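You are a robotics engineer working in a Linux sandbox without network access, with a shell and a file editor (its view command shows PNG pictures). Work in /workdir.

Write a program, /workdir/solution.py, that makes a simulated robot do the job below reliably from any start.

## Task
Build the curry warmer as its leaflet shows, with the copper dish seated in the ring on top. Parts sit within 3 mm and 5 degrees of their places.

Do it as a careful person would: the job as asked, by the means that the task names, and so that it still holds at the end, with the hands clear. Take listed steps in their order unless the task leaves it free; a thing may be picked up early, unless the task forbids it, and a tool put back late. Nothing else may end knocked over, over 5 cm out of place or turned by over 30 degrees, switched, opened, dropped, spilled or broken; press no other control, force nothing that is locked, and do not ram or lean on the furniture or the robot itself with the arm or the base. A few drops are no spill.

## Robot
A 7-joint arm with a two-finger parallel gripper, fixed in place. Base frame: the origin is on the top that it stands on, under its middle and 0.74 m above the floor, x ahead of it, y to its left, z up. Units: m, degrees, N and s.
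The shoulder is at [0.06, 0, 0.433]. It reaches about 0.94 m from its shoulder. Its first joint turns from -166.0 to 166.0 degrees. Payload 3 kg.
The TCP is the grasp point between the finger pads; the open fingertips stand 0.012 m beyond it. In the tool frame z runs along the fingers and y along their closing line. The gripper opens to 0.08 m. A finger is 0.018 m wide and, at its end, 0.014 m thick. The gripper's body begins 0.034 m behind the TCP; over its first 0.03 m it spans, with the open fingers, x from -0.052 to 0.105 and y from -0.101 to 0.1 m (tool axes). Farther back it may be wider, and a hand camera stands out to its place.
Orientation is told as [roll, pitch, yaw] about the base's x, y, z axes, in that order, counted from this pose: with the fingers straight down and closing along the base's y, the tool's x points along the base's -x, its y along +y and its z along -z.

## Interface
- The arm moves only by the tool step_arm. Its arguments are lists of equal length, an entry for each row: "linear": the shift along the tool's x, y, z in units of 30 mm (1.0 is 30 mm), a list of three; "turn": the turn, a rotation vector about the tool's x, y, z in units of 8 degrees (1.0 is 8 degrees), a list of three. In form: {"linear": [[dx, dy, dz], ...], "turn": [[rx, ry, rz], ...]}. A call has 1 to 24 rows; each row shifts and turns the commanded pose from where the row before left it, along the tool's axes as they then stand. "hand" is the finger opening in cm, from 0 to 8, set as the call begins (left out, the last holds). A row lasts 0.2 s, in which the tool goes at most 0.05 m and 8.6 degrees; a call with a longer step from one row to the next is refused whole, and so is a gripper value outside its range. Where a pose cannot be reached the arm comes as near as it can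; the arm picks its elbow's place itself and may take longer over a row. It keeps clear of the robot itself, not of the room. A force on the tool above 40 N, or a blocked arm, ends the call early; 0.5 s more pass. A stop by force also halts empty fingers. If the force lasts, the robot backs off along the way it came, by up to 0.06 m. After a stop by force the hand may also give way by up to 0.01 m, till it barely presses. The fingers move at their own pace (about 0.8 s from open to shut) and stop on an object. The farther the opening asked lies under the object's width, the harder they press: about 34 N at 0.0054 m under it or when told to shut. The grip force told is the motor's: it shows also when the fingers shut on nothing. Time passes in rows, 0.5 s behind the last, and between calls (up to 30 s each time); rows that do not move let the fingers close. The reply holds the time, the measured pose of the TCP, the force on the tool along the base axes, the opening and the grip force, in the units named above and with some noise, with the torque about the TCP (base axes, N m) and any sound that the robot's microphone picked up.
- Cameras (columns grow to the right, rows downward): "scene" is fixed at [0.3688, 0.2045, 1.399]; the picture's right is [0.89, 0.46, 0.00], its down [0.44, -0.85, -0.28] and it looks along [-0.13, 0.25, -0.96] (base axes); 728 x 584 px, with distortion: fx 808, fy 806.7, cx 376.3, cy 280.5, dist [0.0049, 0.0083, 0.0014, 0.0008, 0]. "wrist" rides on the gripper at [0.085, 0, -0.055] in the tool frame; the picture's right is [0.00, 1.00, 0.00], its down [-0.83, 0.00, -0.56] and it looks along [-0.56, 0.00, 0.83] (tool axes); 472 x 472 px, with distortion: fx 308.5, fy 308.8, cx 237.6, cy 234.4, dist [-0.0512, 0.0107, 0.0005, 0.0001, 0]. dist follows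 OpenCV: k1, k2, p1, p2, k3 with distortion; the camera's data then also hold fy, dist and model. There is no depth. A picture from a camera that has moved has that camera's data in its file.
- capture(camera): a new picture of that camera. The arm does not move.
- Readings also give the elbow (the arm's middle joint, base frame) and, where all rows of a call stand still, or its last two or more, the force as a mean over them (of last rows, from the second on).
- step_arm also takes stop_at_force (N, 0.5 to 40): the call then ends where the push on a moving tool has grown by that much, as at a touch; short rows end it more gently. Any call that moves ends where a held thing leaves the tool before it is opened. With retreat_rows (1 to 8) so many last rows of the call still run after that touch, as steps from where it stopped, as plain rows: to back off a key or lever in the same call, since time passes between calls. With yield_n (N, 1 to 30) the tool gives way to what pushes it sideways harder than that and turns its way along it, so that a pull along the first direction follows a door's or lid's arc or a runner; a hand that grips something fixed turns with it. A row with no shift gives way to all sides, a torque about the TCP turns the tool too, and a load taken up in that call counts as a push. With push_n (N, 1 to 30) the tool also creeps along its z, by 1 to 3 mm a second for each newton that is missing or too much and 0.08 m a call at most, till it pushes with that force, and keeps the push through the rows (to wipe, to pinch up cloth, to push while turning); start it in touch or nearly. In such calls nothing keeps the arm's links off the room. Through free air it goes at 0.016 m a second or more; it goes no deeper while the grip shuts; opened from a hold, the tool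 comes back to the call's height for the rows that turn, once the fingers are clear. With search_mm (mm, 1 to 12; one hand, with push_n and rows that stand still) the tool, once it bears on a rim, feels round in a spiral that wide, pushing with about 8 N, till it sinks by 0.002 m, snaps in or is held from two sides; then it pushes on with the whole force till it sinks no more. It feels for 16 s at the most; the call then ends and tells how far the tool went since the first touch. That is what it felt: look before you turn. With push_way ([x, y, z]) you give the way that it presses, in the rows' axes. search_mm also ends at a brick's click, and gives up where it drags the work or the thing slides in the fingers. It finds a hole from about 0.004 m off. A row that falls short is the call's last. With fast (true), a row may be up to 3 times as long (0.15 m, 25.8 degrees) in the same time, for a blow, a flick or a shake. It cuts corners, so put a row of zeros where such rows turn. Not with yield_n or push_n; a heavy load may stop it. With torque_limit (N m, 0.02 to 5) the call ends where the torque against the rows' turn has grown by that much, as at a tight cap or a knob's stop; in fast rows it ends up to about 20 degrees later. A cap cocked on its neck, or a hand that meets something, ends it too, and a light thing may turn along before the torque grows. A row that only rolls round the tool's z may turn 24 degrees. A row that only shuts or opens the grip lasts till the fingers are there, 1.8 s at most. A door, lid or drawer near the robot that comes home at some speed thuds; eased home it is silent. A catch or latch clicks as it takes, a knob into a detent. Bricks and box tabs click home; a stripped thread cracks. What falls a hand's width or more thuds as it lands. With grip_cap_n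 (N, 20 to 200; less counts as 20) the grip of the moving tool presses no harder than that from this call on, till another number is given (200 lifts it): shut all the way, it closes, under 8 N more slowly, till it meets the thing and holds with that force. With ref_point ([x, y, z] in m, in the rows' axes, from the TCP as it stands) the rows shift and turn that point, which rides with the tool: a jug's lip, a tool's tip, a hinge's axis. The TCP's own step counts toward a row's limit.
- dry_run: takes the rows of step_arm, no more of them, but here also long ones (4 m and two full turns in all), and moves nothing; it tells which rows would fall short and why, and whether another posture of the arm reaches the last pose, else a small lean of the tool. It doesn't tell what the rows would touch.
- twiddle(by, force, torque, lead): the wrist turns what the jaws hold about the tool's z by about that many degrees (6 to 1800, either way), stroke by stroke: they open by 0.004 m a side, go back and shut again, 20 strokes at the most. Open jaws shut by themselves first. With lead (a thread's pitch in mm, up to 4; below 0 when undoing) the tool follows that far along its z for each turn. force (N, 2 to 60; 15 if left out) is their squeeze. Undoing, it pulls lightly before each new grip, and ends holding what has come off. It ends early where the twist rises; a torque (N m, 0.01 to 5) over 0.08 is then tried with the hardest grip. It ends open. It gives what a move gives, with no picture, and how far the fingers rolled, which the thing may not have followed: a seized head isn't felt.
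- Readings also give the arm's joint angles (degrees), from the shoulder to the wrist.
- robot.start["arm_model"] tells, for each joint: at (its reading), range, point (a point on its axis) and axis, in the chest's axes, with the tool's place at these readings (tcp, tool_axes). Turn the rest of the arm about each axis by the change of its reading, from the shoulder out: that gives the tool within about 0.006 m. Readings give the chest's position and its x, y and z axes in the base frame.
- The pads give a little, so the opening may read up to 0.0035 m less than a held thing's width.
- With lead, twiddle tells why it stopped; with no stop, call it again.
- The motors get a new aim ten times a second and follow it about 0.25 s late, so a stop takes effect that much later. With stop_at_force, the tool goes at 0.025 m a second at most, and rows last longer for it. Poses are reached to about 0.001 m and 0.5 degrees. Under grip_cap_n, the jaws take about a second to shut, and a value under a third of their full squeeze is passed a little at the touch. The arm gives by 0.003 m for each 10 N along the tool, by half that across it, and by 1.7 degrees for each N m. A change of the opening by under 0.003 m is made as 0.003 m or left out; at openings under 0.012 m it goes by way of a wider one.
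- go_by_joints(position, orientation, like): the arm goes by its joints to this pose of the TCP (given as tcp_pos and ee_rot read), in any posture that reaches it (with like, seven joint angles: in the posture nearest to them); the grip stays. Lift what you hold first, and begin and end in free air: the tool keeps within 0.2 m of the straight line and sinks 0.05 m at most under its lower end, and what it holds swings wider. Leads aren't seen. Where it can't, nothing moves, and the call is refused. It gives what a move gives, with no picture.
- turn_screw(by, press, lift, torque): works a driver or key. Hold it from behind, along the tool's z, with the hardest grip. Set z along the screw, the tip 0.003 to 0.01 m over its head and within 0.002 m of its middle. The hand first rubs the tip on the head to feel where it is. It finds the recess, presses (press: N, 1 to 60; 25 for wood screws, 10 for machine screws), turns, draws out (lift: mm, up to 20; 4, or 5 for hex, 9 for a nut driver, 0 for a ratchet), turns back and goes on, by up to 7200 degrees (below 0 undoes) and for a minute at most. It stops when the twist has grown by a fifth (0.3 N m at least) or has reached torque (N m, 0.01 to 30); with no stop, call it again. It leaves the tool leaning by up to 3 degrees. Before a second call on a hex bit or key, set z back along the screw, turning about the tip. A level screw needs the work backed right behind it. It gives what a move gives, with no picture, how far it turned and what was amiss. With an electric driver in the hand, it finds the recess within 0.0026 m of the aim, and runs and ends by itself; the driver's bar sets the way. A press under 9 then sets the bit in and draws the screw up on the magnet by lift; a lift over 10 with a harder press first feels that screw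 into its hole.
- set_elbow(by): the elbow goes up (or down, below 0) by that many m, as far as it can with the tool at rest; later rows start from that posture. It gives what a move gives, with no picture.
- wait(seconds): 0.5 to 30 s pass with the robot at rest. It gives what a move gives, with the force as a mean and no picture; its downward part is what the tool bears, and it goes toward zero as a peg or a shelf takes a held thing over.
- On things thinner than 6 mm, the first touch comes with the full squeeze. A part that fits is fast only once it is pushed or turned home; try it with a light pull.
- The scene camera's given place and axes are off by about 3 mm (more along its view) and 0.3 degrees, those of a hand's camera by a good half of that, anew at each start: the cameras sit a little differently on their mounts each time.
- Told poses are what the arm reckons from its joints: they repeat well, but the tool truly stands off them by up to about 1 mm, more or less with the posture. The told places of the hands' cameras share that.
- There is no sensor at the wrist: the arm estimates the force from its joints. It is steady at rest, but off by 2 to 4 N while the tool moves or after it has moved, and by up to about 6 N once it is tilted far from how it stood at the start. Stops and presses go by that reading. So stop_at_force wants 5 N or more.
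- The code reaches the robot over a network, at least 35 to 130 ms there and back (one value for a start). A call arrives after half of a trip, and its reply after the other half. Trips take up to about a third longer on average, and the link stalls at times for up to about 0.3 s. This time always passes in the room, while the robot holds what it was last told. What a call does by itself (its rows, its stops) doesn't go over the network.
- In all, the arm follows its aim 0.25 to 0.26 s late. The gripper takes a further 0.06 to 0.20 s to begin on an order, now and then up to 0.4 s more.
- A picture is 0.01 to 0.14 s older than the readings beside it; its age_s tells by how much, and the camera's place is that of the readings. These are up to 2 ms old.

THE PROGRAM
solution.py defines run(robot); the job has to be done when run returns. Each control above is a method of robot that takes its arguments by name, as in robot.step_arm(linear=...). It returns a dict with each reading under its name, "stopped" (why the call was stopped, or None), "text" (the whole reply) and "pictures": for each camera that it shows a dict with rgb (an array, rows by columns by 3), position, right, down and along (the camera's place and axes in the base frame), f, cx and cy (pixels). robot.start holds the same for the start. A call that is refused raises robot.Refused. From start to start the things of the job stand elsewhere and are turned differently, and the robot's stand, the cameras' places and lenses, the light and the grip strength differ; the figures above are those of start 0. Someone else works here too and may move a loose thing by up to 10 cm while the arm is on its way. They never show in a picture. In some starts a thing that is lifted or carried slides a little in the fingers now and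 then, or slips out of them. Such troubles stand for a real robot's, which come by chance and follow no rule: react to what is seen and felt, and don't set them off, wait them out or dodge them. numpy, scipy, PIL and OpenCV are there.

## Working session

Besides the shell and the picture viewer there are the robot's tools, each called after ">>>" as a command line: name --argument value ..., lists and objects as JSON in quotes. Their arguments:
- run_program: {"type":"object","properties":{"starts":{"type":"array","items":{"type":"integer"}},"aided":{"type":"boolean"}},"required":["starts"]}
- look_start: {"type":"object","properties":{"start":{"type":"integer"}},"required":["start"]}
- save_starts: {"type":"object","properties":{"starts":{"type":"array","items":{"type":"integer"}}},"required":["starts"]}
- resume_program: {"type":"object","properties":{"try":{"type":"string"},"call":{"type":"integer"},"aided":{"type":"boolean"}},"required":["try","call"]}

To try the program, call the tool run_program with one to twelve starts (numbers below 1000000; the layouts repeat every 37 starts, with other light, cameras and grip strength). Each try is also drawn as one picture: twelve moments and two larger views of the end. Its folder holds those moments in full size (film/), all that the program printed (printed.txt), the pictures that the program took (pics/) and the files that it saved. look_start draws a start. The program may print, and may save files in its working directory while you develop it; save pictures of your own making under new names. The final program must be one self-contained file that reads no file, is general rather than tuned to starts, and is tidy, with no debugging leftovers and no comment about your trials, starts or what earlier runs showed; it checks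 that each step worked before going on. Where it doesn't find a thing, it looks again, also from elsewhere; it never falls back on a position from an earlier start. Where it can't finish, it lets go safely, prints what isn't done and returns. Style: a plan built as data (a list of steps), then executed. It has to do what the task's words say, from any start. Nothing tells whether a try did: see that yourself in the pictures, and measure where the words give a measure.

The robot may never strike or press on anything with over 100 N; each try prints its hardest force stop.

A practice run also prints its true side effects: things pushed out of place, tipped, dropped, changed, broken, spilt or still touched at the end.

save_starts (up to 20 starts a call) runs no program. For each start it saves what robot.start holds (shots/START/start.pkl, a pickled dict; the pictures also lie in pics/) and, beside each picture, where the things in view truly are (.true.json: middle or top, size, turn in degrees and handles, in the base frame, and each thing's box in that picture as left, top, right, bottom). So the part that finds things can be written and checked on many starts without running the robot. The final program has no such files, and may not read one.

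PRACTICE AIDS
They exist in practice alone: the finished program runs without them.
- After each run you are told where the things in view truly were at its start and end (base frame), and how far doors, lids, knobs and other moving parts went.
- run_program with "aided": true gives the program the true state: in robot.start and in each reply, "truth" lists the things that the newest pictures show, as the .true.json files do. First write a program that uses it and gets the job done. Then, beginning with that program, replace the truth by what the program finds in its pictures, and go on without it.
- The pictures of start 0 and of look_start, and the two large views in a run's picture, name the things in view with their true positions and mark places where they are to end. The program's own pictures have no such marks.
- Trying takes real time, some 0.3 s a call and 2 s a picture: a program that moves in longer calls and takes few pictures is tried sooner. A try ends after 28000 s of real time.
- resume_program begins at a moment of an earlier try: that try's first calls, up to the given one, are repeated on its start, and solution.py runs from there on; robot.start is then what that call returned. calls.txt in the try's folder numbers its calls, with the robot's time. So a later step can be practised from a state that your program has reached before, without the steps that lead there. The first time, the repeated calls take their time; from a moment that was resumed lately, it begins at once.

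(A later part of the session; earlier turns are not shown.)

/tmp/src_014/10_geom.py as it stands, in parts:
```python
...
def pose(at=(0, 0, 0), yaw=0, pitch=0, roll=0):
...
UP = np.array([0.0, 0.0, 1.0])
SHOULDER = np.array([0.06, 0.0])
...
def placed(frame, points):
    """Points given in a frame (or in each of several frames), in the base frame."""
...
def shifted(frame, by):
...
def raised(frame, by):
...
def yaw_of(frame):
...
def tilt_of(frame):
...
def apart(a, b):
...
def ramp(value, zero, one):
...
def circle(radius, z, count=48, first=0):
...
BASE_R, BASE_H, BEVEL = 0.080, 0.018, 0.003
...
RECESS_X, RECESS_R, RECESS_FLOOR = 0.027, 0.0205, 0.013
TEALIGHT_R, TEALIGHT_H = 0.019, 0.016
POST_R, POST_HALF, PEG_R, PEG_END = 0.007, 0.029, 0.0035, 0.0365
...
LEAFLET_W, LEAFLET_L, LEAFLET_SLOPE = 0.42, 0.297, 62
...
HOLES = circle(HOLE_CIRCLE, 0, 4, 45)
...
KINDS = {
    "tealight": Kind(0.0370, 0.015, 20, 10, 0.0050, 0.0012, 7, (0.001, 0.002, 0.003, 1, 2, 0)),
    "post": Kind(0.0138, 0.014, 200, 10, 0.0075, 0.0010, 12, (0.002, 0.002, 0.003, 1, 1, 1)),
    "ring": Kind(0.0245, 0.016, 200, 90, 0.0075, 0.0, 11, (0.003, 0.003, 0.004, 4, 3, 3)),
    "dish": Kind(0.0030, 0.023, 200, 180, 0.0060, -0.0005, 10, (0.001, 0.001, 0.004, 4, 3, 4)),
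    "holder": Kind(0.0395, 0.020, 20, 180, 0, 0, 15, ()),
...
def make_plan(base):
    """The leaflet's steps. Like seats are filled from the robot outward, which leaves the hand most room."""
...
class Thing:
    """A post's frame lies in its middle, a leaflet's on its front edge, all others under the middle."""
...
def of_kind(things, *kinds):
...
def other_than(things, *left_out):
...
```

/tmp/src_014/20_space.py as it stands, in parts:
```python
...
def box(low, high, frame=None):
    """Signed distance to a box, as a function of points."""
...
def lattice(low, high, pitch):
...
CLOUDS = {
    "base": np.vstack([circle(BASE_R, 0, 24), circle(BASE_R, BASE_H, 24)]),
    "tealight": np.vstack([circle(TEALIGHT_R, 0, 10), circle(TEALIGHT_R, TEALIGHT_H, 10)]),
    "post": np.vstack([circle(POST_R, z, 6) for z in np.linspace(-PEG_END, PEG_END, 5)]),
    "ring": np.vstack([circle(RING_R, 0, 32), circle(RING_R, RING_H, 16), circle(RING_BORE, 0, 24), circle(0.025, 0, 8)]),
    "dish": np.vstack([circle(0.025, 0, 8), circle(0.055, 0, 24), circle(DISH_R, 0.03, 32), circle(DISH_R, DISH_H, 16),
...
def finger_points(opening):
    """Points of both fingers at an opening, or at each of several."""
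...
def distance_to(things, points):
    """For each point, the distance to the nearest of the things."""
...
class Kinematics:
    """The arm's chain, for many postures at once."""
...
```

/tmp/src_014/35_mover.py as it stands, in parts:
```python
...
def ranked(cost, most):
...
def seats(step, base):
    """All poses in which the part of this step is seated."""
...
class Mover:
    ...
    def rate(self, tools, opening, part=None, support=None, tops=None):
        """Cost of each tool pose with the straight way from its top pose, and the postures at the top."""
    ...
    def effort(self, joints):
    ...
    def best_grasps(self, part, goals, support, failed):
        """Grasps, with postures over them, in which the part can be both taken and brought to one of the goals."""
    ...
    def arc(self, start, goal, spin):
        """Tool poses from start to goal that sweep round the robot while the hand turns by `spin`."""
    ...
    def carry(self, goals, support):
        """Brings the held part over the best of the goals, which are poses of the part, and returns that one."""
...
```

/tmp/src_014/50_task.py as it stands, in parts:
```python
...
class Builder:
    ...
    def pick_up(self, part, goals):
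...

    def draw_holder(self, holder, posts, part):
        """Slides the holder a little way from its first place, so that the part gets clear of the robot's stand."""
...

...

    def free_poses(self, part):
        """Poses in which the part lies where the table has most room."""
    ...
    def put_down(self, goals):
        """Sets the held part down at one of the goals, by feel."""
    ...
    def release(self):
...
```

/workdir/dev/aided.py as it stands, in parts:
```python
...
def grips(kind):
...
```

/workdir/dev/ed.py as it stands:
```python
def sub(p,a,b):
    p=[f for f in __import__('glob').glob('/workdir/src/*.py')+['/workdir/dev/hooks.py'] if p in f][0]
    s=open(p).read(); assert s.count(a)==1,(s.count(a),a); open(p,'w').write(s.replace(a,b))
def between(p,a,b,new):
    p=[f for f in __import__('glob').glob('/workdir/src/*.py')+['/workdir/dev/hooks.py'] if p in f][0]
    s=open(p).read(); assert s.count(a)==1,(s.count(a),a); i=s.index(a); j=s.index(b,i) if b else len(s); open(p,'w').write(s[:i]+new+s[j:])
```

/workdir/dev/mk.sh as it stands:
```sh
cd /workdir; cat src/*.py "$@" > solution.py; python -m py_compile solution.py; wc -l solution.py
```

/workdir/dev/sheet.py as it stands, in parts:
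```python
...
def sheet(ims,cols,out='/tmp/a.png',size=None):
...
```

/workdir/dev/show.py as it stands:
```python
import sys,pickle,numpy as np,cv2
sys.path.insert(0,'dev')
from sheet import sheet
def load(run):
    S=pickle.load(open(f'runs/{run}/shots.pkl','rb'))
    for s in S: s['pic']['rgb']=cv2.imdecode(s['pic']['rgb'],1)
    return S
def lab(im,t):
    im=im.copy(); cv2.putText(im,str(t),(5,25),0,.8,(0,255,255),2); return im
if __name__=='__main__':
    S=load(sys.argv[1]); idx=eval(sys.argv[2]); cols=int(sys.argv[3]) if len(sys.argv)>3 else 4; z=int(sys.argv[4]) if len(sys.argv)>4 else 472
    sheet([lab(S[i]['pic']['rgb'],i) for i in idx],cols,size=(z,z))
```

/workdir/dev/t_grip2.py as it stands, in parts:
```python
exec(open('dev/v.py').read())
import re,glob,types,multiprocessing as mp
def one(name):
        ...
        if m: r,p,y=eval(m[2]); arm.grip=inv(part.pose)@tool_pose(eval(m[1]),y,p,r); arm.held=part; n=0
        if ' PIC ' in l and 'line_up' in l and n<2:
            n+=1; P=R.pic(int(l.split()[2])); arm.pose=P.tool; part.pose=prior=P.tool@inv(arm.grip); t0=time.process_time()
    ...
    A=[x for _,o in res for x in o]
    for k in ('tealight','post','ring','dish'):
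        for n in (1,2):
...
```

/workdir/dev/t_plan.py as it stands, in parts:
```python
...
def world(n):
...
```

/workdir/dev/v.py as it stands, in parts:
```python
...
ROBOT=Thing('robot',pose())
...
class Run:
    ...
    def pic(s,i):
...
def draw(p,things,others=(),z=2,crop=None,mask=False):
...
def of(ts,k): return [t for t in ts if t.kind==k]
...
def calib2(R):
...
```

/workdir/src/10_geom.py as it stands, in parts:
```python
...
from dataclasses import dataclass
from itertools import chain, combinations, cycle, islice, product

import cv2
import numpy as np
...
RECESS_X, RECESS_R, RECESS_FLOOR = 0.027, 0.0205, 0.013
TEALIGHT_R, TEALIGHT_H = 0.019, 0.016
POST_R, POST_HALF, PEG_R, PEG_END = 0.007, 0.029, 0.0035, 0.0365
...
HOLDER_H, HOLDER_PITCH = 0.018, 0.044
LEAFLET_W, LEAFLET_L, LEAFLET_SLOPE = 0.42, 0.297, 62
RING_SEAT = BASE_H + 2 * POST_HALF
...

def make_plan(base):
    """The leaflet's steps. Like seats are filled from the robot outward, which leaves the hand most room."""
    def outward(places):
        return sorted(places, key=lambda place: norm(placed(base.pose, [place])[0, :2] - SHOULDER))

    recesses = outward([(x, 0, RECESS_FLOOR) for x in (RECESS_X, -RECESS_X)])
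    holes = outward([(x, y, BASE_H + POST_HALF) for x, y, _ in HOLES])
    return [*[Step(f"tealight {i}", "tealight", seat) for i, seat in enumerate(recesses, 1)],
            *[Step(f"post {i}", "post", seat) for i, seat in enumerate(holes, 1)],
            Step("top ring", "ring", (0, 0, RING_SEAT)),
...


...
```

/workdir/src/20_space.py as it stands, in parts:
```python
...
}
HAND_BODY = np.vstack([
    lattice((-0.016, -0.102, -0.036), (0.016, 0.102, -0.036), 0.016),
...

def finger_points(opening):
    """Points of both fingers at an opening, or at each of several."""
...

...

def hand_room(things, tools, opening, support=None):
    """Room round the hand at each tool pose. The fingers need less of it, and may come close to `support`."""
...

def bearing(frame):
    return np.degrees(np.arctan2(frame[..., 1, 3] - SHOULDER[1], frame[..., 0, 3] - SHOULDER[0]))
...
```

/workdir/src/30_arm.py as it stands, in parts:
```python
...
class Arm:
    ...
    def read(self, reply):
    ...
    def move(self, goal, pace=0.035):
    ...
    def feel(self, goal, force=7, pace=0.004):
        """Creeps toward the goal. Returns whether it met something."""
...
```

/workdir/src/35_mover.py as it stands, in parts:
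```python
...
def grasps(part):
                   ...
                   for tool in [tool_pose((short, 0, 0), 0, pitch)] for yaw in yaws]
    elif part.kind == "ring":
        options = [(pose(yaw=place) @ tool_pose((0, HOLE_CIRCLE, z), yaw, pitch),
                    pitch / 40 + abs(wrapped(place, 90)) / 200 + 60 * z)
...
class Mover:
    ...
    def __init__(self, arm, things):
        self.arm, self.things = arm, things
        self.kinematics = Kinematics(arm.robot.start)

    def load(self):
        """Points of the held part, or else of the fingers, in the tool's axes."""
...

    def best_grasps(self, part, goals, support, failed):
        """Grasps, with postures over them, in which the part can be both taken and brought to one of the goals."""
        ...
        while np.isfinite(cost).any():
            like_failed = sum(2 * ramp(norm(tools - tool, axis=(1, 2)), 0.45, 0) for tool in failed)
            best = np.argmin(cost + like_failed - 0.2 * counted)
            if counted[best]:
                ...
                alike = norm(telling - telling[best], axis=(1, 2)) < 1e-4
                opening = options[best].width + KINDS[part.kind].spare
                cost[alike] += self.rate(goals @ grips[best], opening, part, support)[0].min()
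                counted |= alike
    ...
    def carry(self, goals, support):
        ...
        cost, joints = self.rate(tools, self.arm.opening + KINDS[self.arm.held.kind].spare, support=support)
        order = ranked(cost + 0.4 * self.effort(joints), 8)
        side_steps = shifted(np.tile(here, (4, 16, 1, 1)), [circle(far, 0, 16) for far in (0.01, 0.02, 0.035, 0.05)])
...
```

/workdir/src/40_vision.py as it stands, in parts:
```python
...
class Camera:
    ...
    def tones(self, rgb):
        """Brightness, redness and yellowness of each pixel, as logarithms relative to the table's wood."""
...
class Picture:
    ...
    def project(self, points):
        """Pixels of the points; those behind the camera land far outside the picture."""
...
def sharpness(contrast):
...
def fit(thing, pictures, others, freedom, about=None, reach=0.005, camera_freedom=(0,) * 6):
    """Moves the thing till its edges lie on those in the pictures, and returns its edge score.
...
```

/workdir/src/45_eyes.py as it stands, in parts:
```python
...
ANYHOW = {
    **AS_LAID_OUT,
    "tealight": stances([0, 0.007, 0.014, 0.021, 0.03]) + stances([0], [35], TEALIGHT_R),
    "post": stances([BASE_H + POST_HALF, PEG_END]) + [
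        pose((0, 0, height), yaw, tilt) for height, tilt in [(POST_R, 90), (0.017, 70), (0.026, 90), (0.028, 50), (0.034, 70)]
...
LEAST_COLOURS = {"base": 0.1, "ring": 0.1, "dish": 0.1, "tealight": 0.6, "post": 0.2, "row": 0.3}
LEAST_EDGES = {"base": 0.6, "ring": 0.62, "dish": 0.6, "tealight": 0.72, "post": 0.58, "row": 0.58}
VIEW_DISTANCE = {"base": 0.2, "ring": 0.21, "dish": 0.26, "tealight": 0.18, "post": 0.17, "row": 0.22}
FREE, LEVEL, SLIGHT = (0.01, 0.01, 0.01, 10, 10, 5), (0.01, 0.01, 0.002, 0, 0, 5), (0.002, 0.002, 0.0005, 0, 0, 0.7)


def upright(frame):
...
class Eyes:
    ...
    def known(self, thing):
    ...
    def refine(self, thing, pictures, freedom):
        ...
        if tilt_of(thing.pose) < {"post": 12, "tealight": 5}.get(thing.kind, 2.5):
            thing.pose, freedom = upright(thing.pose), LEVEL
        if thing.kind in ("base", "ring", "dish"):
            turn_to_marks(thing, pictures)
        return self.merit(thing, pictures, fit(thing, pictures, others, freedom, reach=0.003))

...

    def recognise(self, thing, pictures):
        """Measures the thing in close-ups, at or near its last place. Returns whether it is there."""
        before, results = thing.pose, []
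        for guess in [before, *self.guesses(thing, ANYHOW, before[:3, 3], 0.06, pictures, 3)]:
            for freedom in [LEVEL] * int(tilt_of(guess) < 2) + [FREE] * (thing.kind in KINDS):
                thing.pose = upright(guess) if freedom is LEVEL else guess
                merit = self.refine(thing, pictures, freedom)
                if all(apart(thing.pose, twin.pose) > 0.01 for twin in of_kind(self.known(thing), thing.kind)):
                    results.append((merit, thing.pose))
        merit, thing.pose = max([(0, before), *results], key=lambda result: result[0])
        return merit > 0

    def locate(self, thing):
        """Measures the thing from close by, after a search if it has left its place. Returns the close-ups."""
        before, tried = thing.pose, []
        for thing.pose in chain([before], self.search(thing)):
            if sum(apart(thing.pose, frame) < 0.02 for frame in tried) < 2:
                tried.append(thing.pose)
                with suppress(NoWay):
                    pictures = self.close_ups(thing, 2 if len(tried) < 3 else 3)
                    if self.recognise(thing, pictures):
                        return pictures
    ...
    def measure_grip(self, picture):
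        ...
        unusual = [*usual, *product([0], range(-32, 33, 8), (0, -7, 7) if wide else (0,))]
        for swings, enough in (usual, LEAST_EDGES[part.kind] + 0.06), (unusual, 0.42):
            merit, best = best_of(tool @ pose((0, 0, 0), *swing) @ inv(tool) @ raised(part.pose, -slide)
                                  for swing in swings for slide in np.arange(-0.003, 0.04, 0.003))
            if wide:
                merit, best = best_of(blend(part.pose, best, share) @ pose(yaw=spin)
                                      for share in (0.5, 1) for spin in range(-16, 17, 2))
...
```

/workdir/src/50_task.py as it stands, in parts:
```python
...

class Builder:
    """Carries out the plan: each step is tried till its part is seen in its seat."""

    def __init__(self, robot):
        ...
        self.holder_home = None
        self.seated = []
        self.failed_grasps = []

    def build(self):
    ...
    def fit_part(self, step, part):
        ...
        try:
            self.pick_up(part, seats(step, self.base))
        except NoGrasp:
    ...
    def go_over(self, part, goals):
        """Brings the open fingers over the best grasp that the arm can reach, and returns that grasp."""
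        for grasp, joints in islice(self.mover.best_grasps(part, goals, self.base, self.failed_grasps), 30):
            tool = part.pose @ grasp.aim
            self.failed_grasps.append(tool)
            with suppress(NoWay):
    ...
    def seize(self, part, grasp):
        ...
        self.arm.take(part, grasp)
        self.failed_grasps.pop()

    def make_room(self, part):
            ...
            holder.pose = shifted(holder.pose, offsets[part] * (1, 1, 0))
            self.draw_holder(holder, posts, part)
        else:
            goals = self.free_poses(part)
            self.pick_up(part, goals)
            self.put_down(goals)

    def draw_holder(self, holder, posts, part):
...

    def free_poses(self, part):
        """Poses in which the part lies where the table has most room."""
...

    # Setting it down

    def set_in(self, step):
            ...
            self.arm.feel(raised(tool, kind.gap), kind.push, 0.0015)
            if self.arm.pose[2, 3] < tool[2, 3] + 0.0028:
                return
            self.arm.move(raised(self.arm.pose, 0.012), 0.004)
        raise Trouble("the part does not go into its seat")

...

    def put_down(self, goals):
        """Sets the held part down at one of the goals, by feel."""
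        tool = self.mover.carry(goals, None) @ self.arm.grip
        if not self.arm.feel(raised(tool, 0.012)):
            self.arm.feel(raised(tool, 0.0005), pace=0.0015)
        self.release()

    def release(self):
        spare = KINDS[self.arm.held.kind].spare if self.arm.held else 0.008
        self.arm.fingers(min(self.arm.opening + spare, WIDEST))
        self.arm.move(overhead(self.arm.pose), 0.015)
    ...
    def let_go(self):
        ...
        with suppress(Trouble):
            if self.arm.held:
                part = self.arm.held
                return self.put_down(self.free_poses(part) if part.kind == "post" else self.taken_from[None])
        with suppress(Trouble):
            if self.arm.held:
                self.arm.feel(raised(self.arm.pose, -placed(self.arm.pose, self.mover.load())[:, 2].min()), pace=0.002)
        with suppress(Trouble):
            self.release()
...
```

```bash
cd /workdir && sed -i "s/if ' PIC ' in l and 'line_up' in l and n<2:/if ' PIC ' in l and 'line_up' in l and n<2 and part.kind[0] in os.environ.get('K','tprd'):/; s/^import re,glob/import os,re,glob/; s/for k in ('tealight','post','ring','dish'):/for k in [k for k in ('tealight','post','ring','dish') if k[0] in os.environ.get('K','tprd')]:/" dev/t_grip2.py && for r in 0.0183 0.0179; do sed -i "s/\[(\(TEALIGHT_R\|0.018.\), (0, 0, TEALIGHT_H), 40)\]/[($r, (0, 0, TEALIGHT_H), 40)]/" src/40_vision.py; K=t python dev/t_grip2.py 012 013 014 | tail -6; done; python - <<'E'
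exec(open('dev/v.py').read())
ims=[]
for name,i,k in (('013_start19',105,'dish'),('014_start53',76,'dish'),('014_start61',61,'post'),('013_start12',21,'tealight')):
    R=Run(name); calib2(R)
    p=R.pic(i); t=min(of(p.true,k),key=lambda t:apart(t.pose,p.tool)); t.pose=shifted(t.pose,R.off); print(fit(t,[p],[],(.002,.002,.002,2,2,.3),reach=.002))
    ims.append(draw(p,[t],z=2 if k=='dish' else 4,crop=None if k=='dish' else 40))
sheet(ims,2,size=(600,600))
E
```

```text
012_start36 skip
3_3 [28 t1 moved 1/1 err 2.7 -0.8 t3 y0 s0.79] [29 t2 moved 1/1 err 2.7 -0.9 t2 y0 s0.82]
4_57 [28 t1 moved 1/2 err 3.0 -1.7 t2 y0 s0.88]
tealight 1 53 mean xy z tilt yaw s t [0.89 0.45 0.7  0.   0.88 0.14] max [2.96 1.7  3.19 0.  ]
tealight 2 53 mean xy z tilt yaw s t [0.82 0.5  0.65 0.   0.89 0.12] max [2.71 1.62 2.07 0.  ]
3_36 [21 t2 moved 1/1 err 0.3 2.7 t0 y0 s0.92]
3_8 [32 t1 moved 4/1 err 0.6 2.7 t1 y0 s0.89]
4_57 [28 t1 moved 1/1 err 2.3 -0.8 t1 y0 s0.87]
4_59 [28 t1 moved 4/2 err 0.8 1.6 t1 y0 s0.88]
tealight 1 53 mean xy z tilt yaw s t [0.78 0.91 1.07 0.   0.88 0.12] max [2.37 3.03 3.23 0.  ]
tealight 2 53 mean xy z tilt yaw s t [0.82 1.1  1.09 0.   0.89 0.12] max [2.37 3.11 2.62 0.  ]
0.540423517409332
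0.7726738293696062
0.7322354463499796
0.8839417111730473
```

View /tmp/a.png

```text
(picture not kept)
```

```bash
cd /workdir && python - <<'E'
exec(open('dev/ed.py').read())
sub('40_','[(0.0179, (0, 0, TEALIGHT_H), 40)]','[(WAX_R, (0, 0, TEALIGHT_H), 40)]')
sub('10_','TEALIGHT_R, TEALIGHT_H = 0.019, 0.016','TEALIGHT_R, TEALIGHT_H, WAX_R = 0.019, 0.016, 0.0182')
sub('10_','LEAFLET_W, LEAFLET_L, LEAFLET_SLOPE = 0.42, 0.297, 62','LEAFLET_L, LEAFLET_SLOPE = 0.297, 62')
sub('45_','''            if wide:
''','''            if part.kind == "ring":
''')
sub('45_','''            thing.pose, freedom = upright(thing.pose), LEVEL
''','''            thing.pose, freedom = upright(thing.pose), LEVEL
        elif thing.kind == "post" and tilt_of(thing.pose) > 80 and thing.pose[2, 3] < POST_R + 0.004:
            thing.pose, freedom = pose((*thing.pose[:2, 3], POST_R), yaw_of(thing.pose), 90), LYING
''')
sub('45_','''FREE, LEVEL, SLIGHT = (0.01, 0.01, 0.01, 10, 10, 5), (0.01, 0.01, 0.002, 0, 0, 5), (0.002, 0.002, 0.0005, 0, 0, 0.7)
''','''FREE, LEVEL = (0.01, 0.01, 0.01, 10, 10, 5), (0.01, 0.01, 0.002, 0, 0, 5)
LYING, SLIGHT = (0, 0.01, 0.01, 5, 0, 0), (0.002, 0.002, 0.0005, 0, 0, 0.7)
''')
between('20_','HAND_BODY = np.vstack([','def finger_points','''HAND_BLOCKS = [((-0.016, -0.102, -0.06), (0.016, 0.102, -0.036), 0.024),
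               ((-0.024, -0.104, -0.105), (0.024, 0.104, -0.06), 0.048),
               ((-0.052, -0.016, -0.085), (-0.03, 0.016, -0.046), 0.022),
               ((0.076, -0.017, -0.07), (0.11, 0.017, -0.047), 0.024),
               ((0.045, 0, -0.082), (0.06, 0, -0.075), 0.02)]
HAND_BODY = np.vstack([*[lattice(*block) for block in HAND_BLOCKS], circle(0.085, -0.125, 12)])


''')
between('20_','def hand_room(','def bearing','''def tip_room(things, tools):
    """Room between the hand's body and the ends of the posts, which are thin enough to pass between its points."""
    tips = [placed(post.pose, [POST_HALF * UP, -POST_HALF * UP]) for post in of_kind(things, "post")]
    local = placed(inv(tools), np.reshape(tips, (-1, 3)))
    return np.min([box(low, high)(local) for low, high, _ in HAND_BLOCKS], axis=(0, -1), initial=1) - POST_R


def hand_room(things, tools, opening, support=None):
    """Room round the hand at each tool pose. The fingers need less of it, and may come close to `support`."""
    body, fingers = placed(tools, HAND_BODY), placed(tools, finger_points(opening))
    body_room = np.minimum(distance_to(things, body), body[..., 2]).min(axis=-1)
    body_room = np.minimum(body_room, tip_room(things, tools)) - 0.003
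    finger_room = distance_to(other_than(things, support), fingers).min(axis=-1)
    return np.where(fingers[..., 2].min(axis=-1) > 0, np.minimum(body_room, 2.5 * finger_room), -0.01)


''')
E
python - <<'E'
exec(open('/workdir/dev/v.py').read())
print(len(HAND_BODY))
import types
R=Run('014_start57'); calib2(R)
eyes=Eyes.__new__(Eyes); eyes.arm=types.SimpleNamespace(held=None)
for I,g in (((65,66),(.12,.48)),((70,71),(.24,.47)),((108,109),(.2415,.4714)),((112,113),(.2365,.4664)),((114,115,116),(.24,.47))):
    P=[R.pic(i) for i in I]; t=Thing('post',pose((*g,.008),-90,90)); eyes.things=[ROBOT,t]+[x for x in P[0].true if x.kind!='post' or x.pose[2,3]>.02]
    log=[]; m=eyes.merit
    eyes.merit=lambda th,p,e:(log.append((round(e,2),np.round(th.pose[:3,3]*1e3).tolist())),Eyes.merit(eyes,th,p,e))[1]
    print(I,eyes.recognise(t,P),t.pose[:3,3]*1e3,yaw_of(t.pose),[x.pose[:3,3]*1e3 for x in of(P[0].true,'post') if x.pose[2,3]<.02],log)
E
```

```text
136
(65, 66) True [125.63 482.16   7.  ] 116.3670066795756 [array([127., 484.,   7.])] [(0.41, [119.0, 480.0, 7.0]), (0.64, [126.0, 482.0, 7.0]), (0.31, [115.0, 505.0, 7.0]), (0.35, [135.0, 463.0, 7.0])]
(70, 71) True [239.65 470.14   7.  ] -91.43820344808947 [array([241., 472.,   7.])] [(0.62, [240.0, 470.0, 7.0]), (0.43, [238.0, 475.0, 7.0]), (0.41, [242.0, 475.0, 19.0]), (0.48, [237.0, 468.0, 7.0])]
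(108, 109) False [241.5 471.4   8. ] -89.99999999999999 [array([234., 472.,   7.])] [(0.37, [241.0, 471.0, 7.0]), (0.53, [231.0, 470.0, 7.0]), (0.33, [242.0, 476.0, 28.0]), (0.31, [230.0, 453.0, 7.0])]
(112, 113) True [232.85 470.11   7.  ] 90.0682104364615 [array([234., 472.,   7.])] [(0.6, [233.0, 470.0, 7.0]), (0.52, [231.0, 470.0, 7.0]), (0.43, [227.0, 477.0, 7.0]), (0.33, [241.0, 478.0, 29.0])]
(114, 115, 116) False [240. 470.   8.] -89.99999999999999 [array([234., 472.,   7.])] [(0.37, [240.0, 470.0, 7.0]), (0.48, [229.0, 471.0, 7.0]), (0.45, [229.0, 464.0, 7.0]), (0.43, [233.0, 480.0, 21.0])]
```

```bash
cd /workdir && grep -l 'RECOGNISE.*post.*tilt 90$' runs/*/log.txt; python - <<'E'
exec(open('/workdir/dev/v.py').read())
R=Run('014_start57'); calib2(R); ims=[]
for i in (108,109,114,116):
    p=R.pic(i); c=p.project(np.array([.2328,.4704,.007])); cut=lambda im:cv2.getRectSubPix(im,(170,170),(float(c[0]),float(c[1])))
    l,r,y=p.camera.tones(p.rgb); g=lambda a:np.dstack([np.clip(a*255,0,255).astype(np.uint8)]*3)
    ims+=[cut(p.rgb),cut(g(p.colours['brass'])),cut(g(y/1.2)),cut(g(sharpness(np.hypot(norm(p.slopes[0],axis=-1),norm(p.slopes[1],axis=-1)))))]
sheet(ims,4,size=(280,280))
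E
```

```text
runs/011_start4/log.txt
runs/014_start57/log.txt
```

View /tmp/a.png

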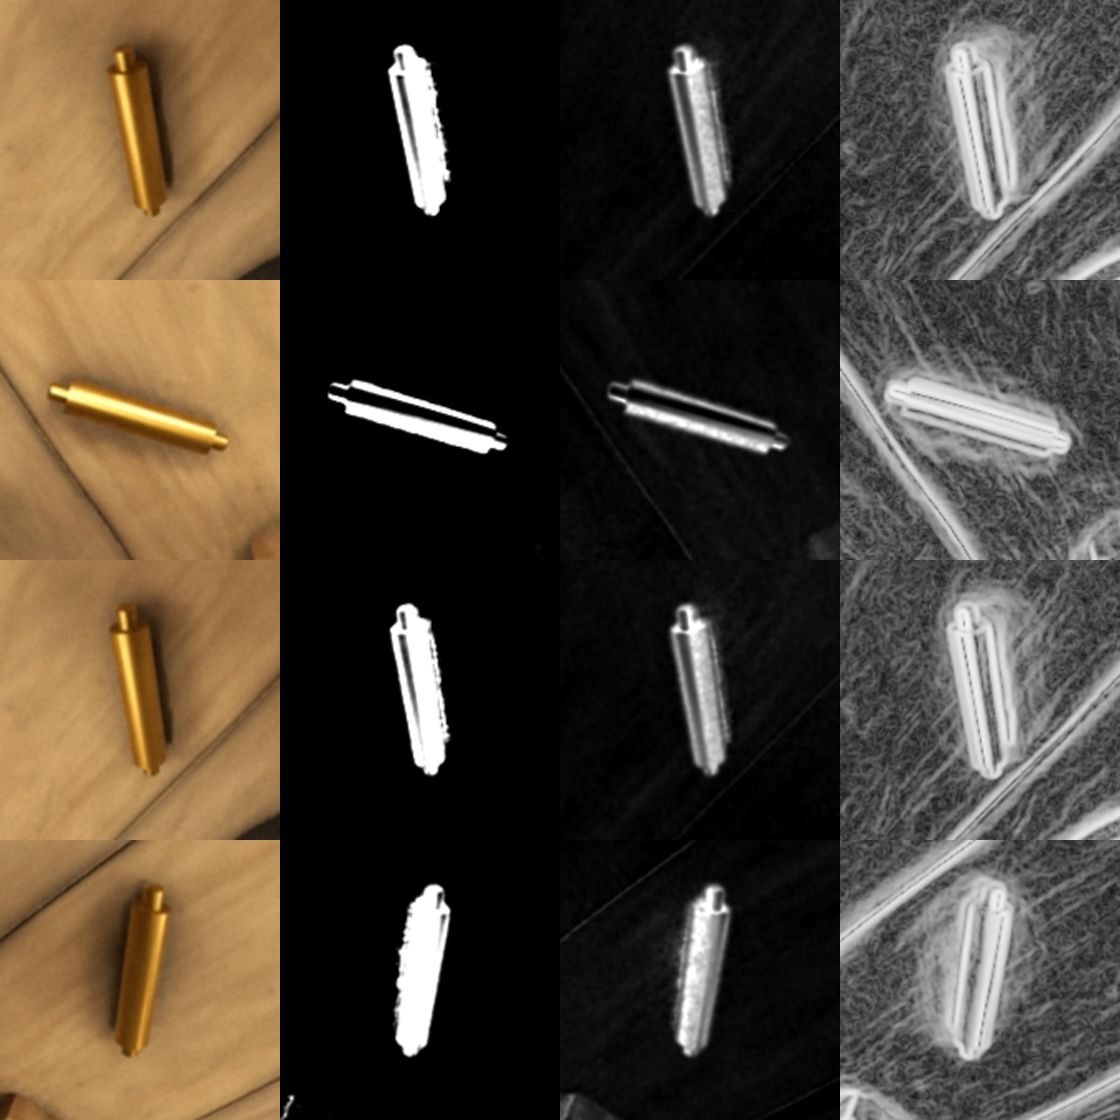

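```bash
cd /workdir && python - <<'E'
exec(open('dev/ed.py').read())
between('45_','    def recognise(self, thing, pictures):','    def locate','''    def recognise(self, thing, pictures):
        """Measures the thing in close-ups, at or near its last place. Returns whether it is there."""
        def results(guesses):
            for guess in guesses:
                for freedom in [LEVEL] * int(tilt_of(guess) < 2) + [FREE] * (thing.kind in KINDS):
                    thing.pose = upright(guess) if freedom is LEVEL else guess
                    result = self.refine(thing, pictures, freedom), thing.pose
                    if all(apart(thing.pose, twin.pose) > 0.01 for twin in of_kind(self.known(thing), thing.kind)):
                        yield result

        before = thing.pose
        guesses = [before, *self.guesses(thing, ANYHOW, before[:3, 3], 0.06, pictures, 3)]
        merit, best = max([(-1, before), *results(guesses)], key=itemgetter(0))
        for far in (0.005, 0.003, 0.0015):
            if -0.2 < merit < 0.06:
                guesses = [shifted(best, shift) for shift in circle(far, 0, 8)]
                merit, best = max([(merit, best), *results(guesses)], key=itemgetter(0))
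        thing.pose = best if merit > 0 else before
        return merit > 0

''')
sub('10_','from itertools import chain, combinations, cycle, islice, product\n','from itertools import chain, combinations, cycle, islice, product\nfrom operator import itemgetter\n')
E
cat > dev/t_ly.py <<'E'
exec(open('/workdir/dev/v.py').read())
import types,re
for name in sys.argv[1:]:
    R=Run(name); calib2(R)
    eyes=Eyes.__new__(Eyes); eyes.arm=types.SimpleNamespace(held=None); I=[]
    for l in open(f'runs/{name}/log.txt'):
        if ' PIC ' in l: I=I+[int(l.split()[2])] if 'locate/close_ups' in l else []
        if l.startswith('RECOGNISE'):
            if re.search(r'post.*ERR.*tilt ([2-9]\d|1[0-5]\d)$',l):
                P=[R.pic(i) for i in I]; tr=[x for x in of(P[0].true,'post') if 20<tilt_of(x.pose)<160][0]
                t=Thing('post',pose(tr.pose[:3,3]+(.01,.01,.05))); eyes.things=[ROBOT,t]+other_than(P[0].true,tr); log=[]
                eyes.merit=lambda th,p,e:(log.append(Eyes.merit(eyes,th,p,e)),log[-1])[1]; t0=time.time()
                print(name,I,eyes.recognise(t,P),(t.pose-tr.pose)[:3,3]*1e3,round(yaw_of(t.pose),1),round(tilt_of(t.pose)),round(max(log),2),len(log),round(time.time()-t0,1))
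            I=[]
E
python dev/t_ly.py 011_start4 014_start57
```

```text
Traceback (most recent call last):
  File "/workdir/dev/t_ly.py", line 10, in <module>
    P=[R.pic(i) for i in I]; tr=[x for x in of(P[0].true,'post') if 20<tilt_of(x.pose)<160][0]
                                               ~^^^
IndexError: list index out of range
```

```bash
cd /workdir && grep -B6 -m1 'RECOGNISE.*post.*tilt 90$' runs/011_start4/log.txt | grep PIC; grep -m3 'PIC.*locate' runs/011_start4/log.txt; sed -i "s/if re.search(r'post/if I and re.search(r'post/; s/if 'locate\/close_ups' in l else/if l.strip().endswith(('close_ups','locate')) and 'wrist' in l else/" dev/t_ly.py; python dev/t_ly.py 011_start4 014_start57
```

```text
  #194 PIC 41 wrist close_ups
  #25 PIC 11 wrist locate/close_ups
  #28 PIC 12 wrist locate/close_ups
  #68 PIC 19 wrist locate/close_ups
011_start4 [41] True [-0.76  0.16 -0.05] -115.0 88 0.11 5 0.2
011_start4 [43, 44] True [-1.02  0.01 -0.42] 63.7 89 0.14 13 0.7
014_start57 [61, 62] True [-1.38 -2.    0.  ] 116.2 90 0.04 29 1.8
014_start57 [65, 66] True [-1.37 -1.84 -0.  ] 116.4 90 0.06 13 0.8
014_start57 [70, 71] True [-1.35 -1.86  0.  ] -91.4 90 0.04 29 1.7
014_start57 [89, 90] True [-1.16 -1.55  0.  ] -90.6 90 0.04 29 1.7
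014_start57 [108, 109] True [-0.92 -1.77  0.  ] -89.9 90 0.04 29 1.6
014_start57 [112, 113] True [-1.15 -1.89  0.  ] 90.1 90 0.02 29 1.5
014_start57 [114, 115, 116] True [-1.17 -1.84  0.  ] 90.0 90 0.03 29 2.1
014_start57 [118, 119] True [-0.91 -2.17 -0.  ] -89.9 90 0.02 29 1.6
014_start57 [121, 122] True [-1.01 -2.23  0.  ] -89.8 90 0.04 29 1.6
014_start57 [124, 125] True [-0.83 -2.09 -0.  ] -89.7 90 0.02 29 1.7
```

```bash
cd /workdir && python - <<'E'
exec(open('dev/ed.py').read())
sub('45_','"post": 0.58, "row"','"post": 0.55, "row"')
sub('45_','-0.2 < merit < 0.06','-0.17 < merit < 0.08')
sub('45_','LEAST_EDGES[part.kind] + 0.06','LEAST_EDGES[part.kind] + 0.07')
sub('50_','''            self.draw_holder(holder, posts, part)
        else:
            goals = self.free_poses(part)
            self.pick_up(part, goals)
            self.put_down(goals)
''','''            return self.draw_holder(holder, posts, part)
        for ways in RESTING[part.kind]:
            goals = self.free_poses(part, ways)
            with suppress(NoGrasp):
                self.pick_up(part, goals)
                return self.put_down(goals)
''')
between('50_','    def free_poses(self, part):','    # Setting it down','''    def free_poses(self, part, ways):
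        """Poses in which the part rests, in one of these ways, where the table has most room."""
        others, places = other_than(self.things, part), []
        room = np.minimum(distance_to(others, self.table) + 0.04, distance_to(others, self.table + 0.08 * UP))
        for i in ranked(-room, np.sum(room > room.max() - 0.02)):
            if len(places) < 4 and all(norm(self.table[i] - place) > 0.04 for place in places):
                places.append(self.table[i])
        return np.array([pose(place, yaw) @ way for place in places for yaw in range(0, 360, 15) for way in ways])

''')
between('50_','    def put_down(self, goals):','    def release','''    def put_down(self, goals):
        """Sets the held part down at one of the goals, by feel."""
        goal = self.mover.carry(goals, None)
        with suppress(Trouble):
            self.eyes.measure_grip(self.eyes.shoot())
        if not self.arm.feel(raised(goal @ self.arm.grip, 0.008)):
            self.arm.feel(raised(goal @ self.arm.grip, -0.0005), pace=0.001)
        self.release()

''')
sub('50_','''            if self.arm.held:
                part = self.arm.held
                return self.put_down(self.free_poses(part) if part.kind == "post" else self.taken_from[None])
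''','''            part = self.arm.held
            if part and part.kind == "post":
                return self.put_down(self.free_poses(part, [*chain(*RESTING["post"])]))
            if part:
                return self.put_down(self.taken_from[None])
''')
sub('50_','''

class Builder:''','''
RESTING = {**dict.fromkeys(KINDS, [[pose()]]),  # on the table; a post is better left standing than lying
           "post": [[pose(PEG_END * UP, roll=end) for end in (0, 180)], [pose(POST_R * UP, pitch=90)]]}


class Builder:''')
E
cat > dev/t_lying.py <<'E'
exec(open('dev/t_plan.py').read().split("if __name__")[0])
from collections import Counter
rng=np.random.default_rng(1); C=Counter(); rev=int(sys.argv[1])
for n in range(37):
    T,mv=world(n)
    if not of(T,'base') or len(of(T,'post'))<4 or len(of(T,'tealight'))<2: continue
    base=of(T,'base')[0]; done=[]; line=f'{n:2d}'; B=Builder.__new__(Builder); B.things=T
    B.table=np.vstack([np.linspace(a,b,16) for a,b in combinations([t.pose[:3,3]*(1,1,0) for t in T[1:]],2)])
    plan=make_plan(base)[:6]
    if rev: plan[2:]=plan[:1:-1]
    for k,step in enumerate(plan):
        part=max([t for t in of(T,step.kind) if t not in done],key=lambda t:distance_to([ROBOT],t.pose[:3,3])); S=seats(step,base)
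        tr=mv.arc(part.pose,S[0],0)[:,:3,3]*(1,1,0)+.012*UP
        if step.kind=='post':
            if next(mv.best_grasps(part,S,base,[]),None) is None: C['holder none']+=1
            while True:
                c=tr[rng.integers(len(tr))]+np.r_[rng.normal(0,.025,2),0]; c[2]=.025 if norm(c[:2]-base.pose[:2,3])<.075 else .007
                part.pose=pose(c,rng.uniform(0,360),90)
                if distance_to(other_than(T,part),placed(part.pose,CLOUDS['post'])).min()>-.0005: break
            for name,G,sup in [('direct',S,base),('stand',B.free_poses(part,RESTING['post'][0]),base),('lay',B.free_poses(part,RESTING['post'][1]),base),('none',None,None)]:
                if G is None or next(mv.best_grasps(part,G,sup,[]),None): break
            if name=='lay':
                part.pose=G[np.argmin(mv.rate(G@next(mv.best_grasps(part,G,sup,[]))[0].grip,.03,part)[0])]
                name+='+'+('direct' if next(mv.best_grasps(part,S,base,[]),None) else 'stand' if next(mv.best_grasps(part,B.free_poses(part,RESTING['post'][0]),base,[]),None) else 'none')
            C[name]+=1; C[name[0],k-1]+=1
            if name=='none': line+=f' NONE(z{c[2]*1e3:.0f},robot {distance_to([ROBOT],c+.07*UP)*1e3:.0f})'
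        part.pose=S[0]; done.append(part)
    len(line)>3 and print(line,flush=True)
print(rev,C)
E
export OMP_NUM_THREADS=1; (timeout 560 python dev/t_lying.py 0 > /tmp/l0 2>&1 &  timeout 560 python dev/t_lying.py 1 > /tmp/l1 2>&1; wait); cat /tmp/l0 /tmp/l1
```

```text
13 NONE(z7,robot 79)
19 NONE(z7,robot 95)
35 NONE(z7,robot 49)
0 Counter({'direct': 119, ('d', 1): 33, ('d', 3): 31, ('d', 2): 30, ('d', 4): 25, 'lay+direct': 17, ('l', 4): 8, ('l', 2): 5, 'none': 3, ('l', 3): 2, ('l', 1): 2, ('n', 4): 2, 'stand': 1, ('s', 3): 1, 'holder none': 1, ('n', 3): 1})
 5 NONE(z7,robot 96)
13 NONE(z7,robot 28)
19 NONE(z7,robot 65)
1 Counter({'direct': 133, ('d', 1): 35, ('d', 2): 34, ('d', 4): 33, ('d', 3): 31, 'lay+direct': 4, 'none': 3, ('n', 3): 2, ('l', 3): 2, ('l', 2): 1, ('n', 4): 1, 'holder none': 1, ('l', 4): 1})
```

```bash
cd /workdir && python - <<'E'
exec(open('dev/ed.py').read())
between('50_','            return self.draw_holder(holder, posts, part)','    def draw_holder','''            self.draw_holder(holder, posts, part)
        else:
            goals = self.free_poses(part)
            self.pick_up(part, goals)
            self.put_down(goals)

''')
sub('50_','''    def free_poses(self, part, ways):
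        """Poses in which the part rests, in one of these ways, where the table has most room."""''','''    def free_poses(self, part):
        """Poses in which the part lies where the table has most room."""''')
sub('50_','''        return np.array([pose(place, yaw) @ way for place in places for yaw in range(0, 360, 15) for way in ways])''',
'''        lying = pose(POST_R * UP, pitch=90) if part.kind == "post" else pose()
        return np.array([pose(place, yaw) @ lying for place in places for yaw in range(0, 360, 15)])''')
between('50_','''            part = self.arm.held
            if part and part.kind == "post":''','        with suppress','''            if self.arm.held:
                part = self.arm.held
                return self.put_down(self.free_poses(part) if part.kind == "post" else self.taken_from[None])
''')
between('50_','RESTING = {','\n\nclass Builder','')
between('10_','def make_plan(base):','    return [*[Step','''def make_plan(base):
    """The leaflet's steps. Like seats are filled from the far side, so that no part is carried over its fellows."""
    def far_first(places):
        return sorted(places, key=lambda place: -norm(placed(base.pose, [place])[0, :2] - SHOULDER))

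    recesses = far_first([(x, 0, RECESS_FLOOR) for x in (RECESS_X, -RECESS_X)])
    holes = far_first([(x, y, BASE_H + POST_HALF) for x, y, _ in HOLES])
''')
E
cat > /tmp/t_o.py <<'E'
exec(open('dev/t_plan.py').read().split("if __name__")[0])
rev=int(sys.argv[1]); A=[]
for n in range(37):
    T,mv=world(n)
    if not of(T,'base') or len(of(T,'post'))<4 or len(of(T,'tealight'))<2: continue
    base=of(T,'base')[0]; done=[]; plan=make_plan(base)
    if rev: plan=plan[1::-1]+plan[5:1:-1]+plan[6:]
    row=[]
    for step in plan:
        c=[t for t in of(T,step.kind) if t not in done]
        if not c: row.append(np.nan); continue
        part=max(c,key=lambda t:distance_to([ROBOT],t.pose[:3,3])); S=seats(step,base); g=next(mv.best_grasps(part,S,base,[]),None)
        if g is None: print(n,step.name,'NONE')
        row.append(np.nan if g is None else mv.rate(S@g[0].grip,g[0].opening,part,base)[0].min())
        part.pose=S[0]; done.append(part)
    A.append(row)
print('near first' if rev else 'far first',np.nanmean(A,0),np.nanmax(A,0))
E
export OMP_NUM_THREADS=1; (python /tmp/t_o.py 0 > /tmp/l0 2>&1 &  python /tmp/t_o.py 1 > /tmp/l1 2>&1; wait); cat /tmp/l0 /tmp/l1; sed -n 1,10p src/50_task.py
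```

```text
19 post 4 NONE
far first [0.   0.08 0.   0.   0.04 0.14 0.   0.02] [0.06 1.27 0.   0.02 0.44 1.35 0.11 0.17]
19 post 1 NONE
near first [0.03 0.04 0.02 0.02 0.   0.   0.   0.02] [0.59 0.46 0.44 0.44 0.02 0.11 0.11 0.17]
# ---------------------------------------------------------------- building

ATTEMPTS = 8
NUDGES = np.vstack([np.zeros((2, 3)), circle(0.0014, 0, 5), circle(0.0028, 0, 7)])



class Builder:
    """Carries out the plan: each step is tried till its part is seen in its seat."""
```

```bash
cd /workdir && python - <<'E'
import re
s=open('/tmp/t_o.py').read().replace("if rev: plan=plan[1::-1]+plan[5:1:-1]+plan[6:]","plan=[plan[i] for i in (1,0,2,3,5,4)]")
open('/tmp/t_o2.py','w').write(s)
s=open('dev/t_lying.py').read()
s=s.replace("if rev: plan[2:]=plan[:1:-1]","if rev: plan=[plan[i] for i in (1,0,2,3,5,4)]").replace("('stand',B.free_poses(part,RESTING['post'][0]),base),","").replace(",RESTING['post'][1]","").replace("'stand' if next(mv.best_grasps(part,B.free_poses(part,RESTING['post'][0]),base,[]),None) else ","")
open('dev/t_lying.py','w').write(s)
E
export OMP_NUM_THREADS=1; (python /tmp/t_o2.py 0 > /tmp/l0 2>&1 &  python dev/t_lying.py 1 > /tmp/l1 2>&1; wait); cat /tmp/l0 /tmp/l1
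```

```text
19 post 3 NONE
far first [0.03 0.04 0.   0.   0.05 0.05] [0.59 0.46 0.   0.02 0.6  0.44]
 2 NONE(z25,robot 317)
35 NONE(z7,robot 49)
1 Counter({'direct': 129, ('d', 1): 35, ('d', 2): 34, ('d', 4): 31, ('d', 3): 29, 'lay+direct': 9, ('l', 3): 5, ('l', 4): 3, 'none': 2, ('n', 4): 1, 'holder none': 1, ('l', 2): 1, ('n', 3): 1})
```

```bash
cd /workdir && python - <<'E'
exec(open('dev/ed.py').read())
between('10_','def make_plan(base):','    return [*[Step','''def make_plan(base):
    """The leaflet's steps. The posts go round from the far hole, which leaves the hand most room."""
    def outward(places):
        return sorted(places, key=lambda place: norm(placed(base.pose, [place])[0, :2] - SHOULDER))

    recesses = outward([(x, 0, RECESS_FLOOR) for x in (RECESS_X, -RECESS_X)])
    near, near_side, far_side, far = outward([(x, y, BASE_H + POST_HALF) for x, y, _ in HOLES])
''')
sub('10_','enumerate(holes, 1)','enumerate([far, far_side, near, near_side], 1)')
sub('50_','7)])\n\n\n\nclass','7)])\n\n\nclass')
sub('50_','''        self.seated = []
        self.failed_grasps = []
''','''        self.seated = []
''')
sub('50_','self.failed_grasps = []','self.mover.failed.clear()')
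sub('50_',', self.base, self.failed_grasps)',', self.base)')
sub('50_','self.failed_grasps.append(tool)','self.mover.failed.append(tool)')
sub('50_','self.failed_grasps.pop()','self.mover.failed.pop()')
sub('50_','''            if self.arm.pose[2, 3] < tool[2, 3] + 0.0028:
                return
            self.arm.move(raised(self.arm.pose, 0.012), 0.004)
''','''            short = self.arm.pose[2, 3] - tool[2, 3]
            if short < 0.0028:
                return
            self.arm.move(raised(self.arm.pose, 0.012), 0.004)
            if short > kind.entry + 0.004:
                self.mover.failed.append(tool)
                self.mover.carry(seats(step, self.base), self.base)
''')
sub('35_','''        self.kinematics = Kinematics(arm.robot.start)
''','''        self.kinematics = Kinematics(arm.robot.start)
        self.failed = []  # tool poses that have led to trouble
''')
sub('35_','''    def best_grasps(self, part, goals, support, failed):''','''    def like_failed(self, tools):
        return sum(2 * ramp(norm((tools - tool) * (1, 1, 1, 3), axis=(1, 2)), 0.45, 0) for tool in self.failed)

    def best_grasps(self, part, goals, support):''')
sub('35_','''            like_failed = sum(2 * ramp(norm(tools - tool, axis=(1, 2)), 0.45, 0) for tool in failed)
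            best = np.argmin(cost + like_failed - 0.2 * counted)''','''            best = np.argmin(cost + self.like_failed(tools) - 0.2 * counted)''')
sub('35_','''                opening = options[best].width + KINDS[part.kind].spare
                cost[alike] += self.rate(goals @ grips[best], opening, part, support)[0].min()''','''                ends, opening = goals @ grips[best], options[best].width + KINDS[part.kind].spare
                cost[alike] += np.min(self.rate(ends, opening, part, support)[0] + self.like_failed(ends))''')
sub('35_','order = ranked(cost + 0.4 * self.effort(joints), 8)','order = ranked(cost + self.like_failed(tools) + 0.4 * self.effort(joints), 8)')
E
sh dev/mk.sh dev/hooks.py
```

```text
1584 solution.py
```

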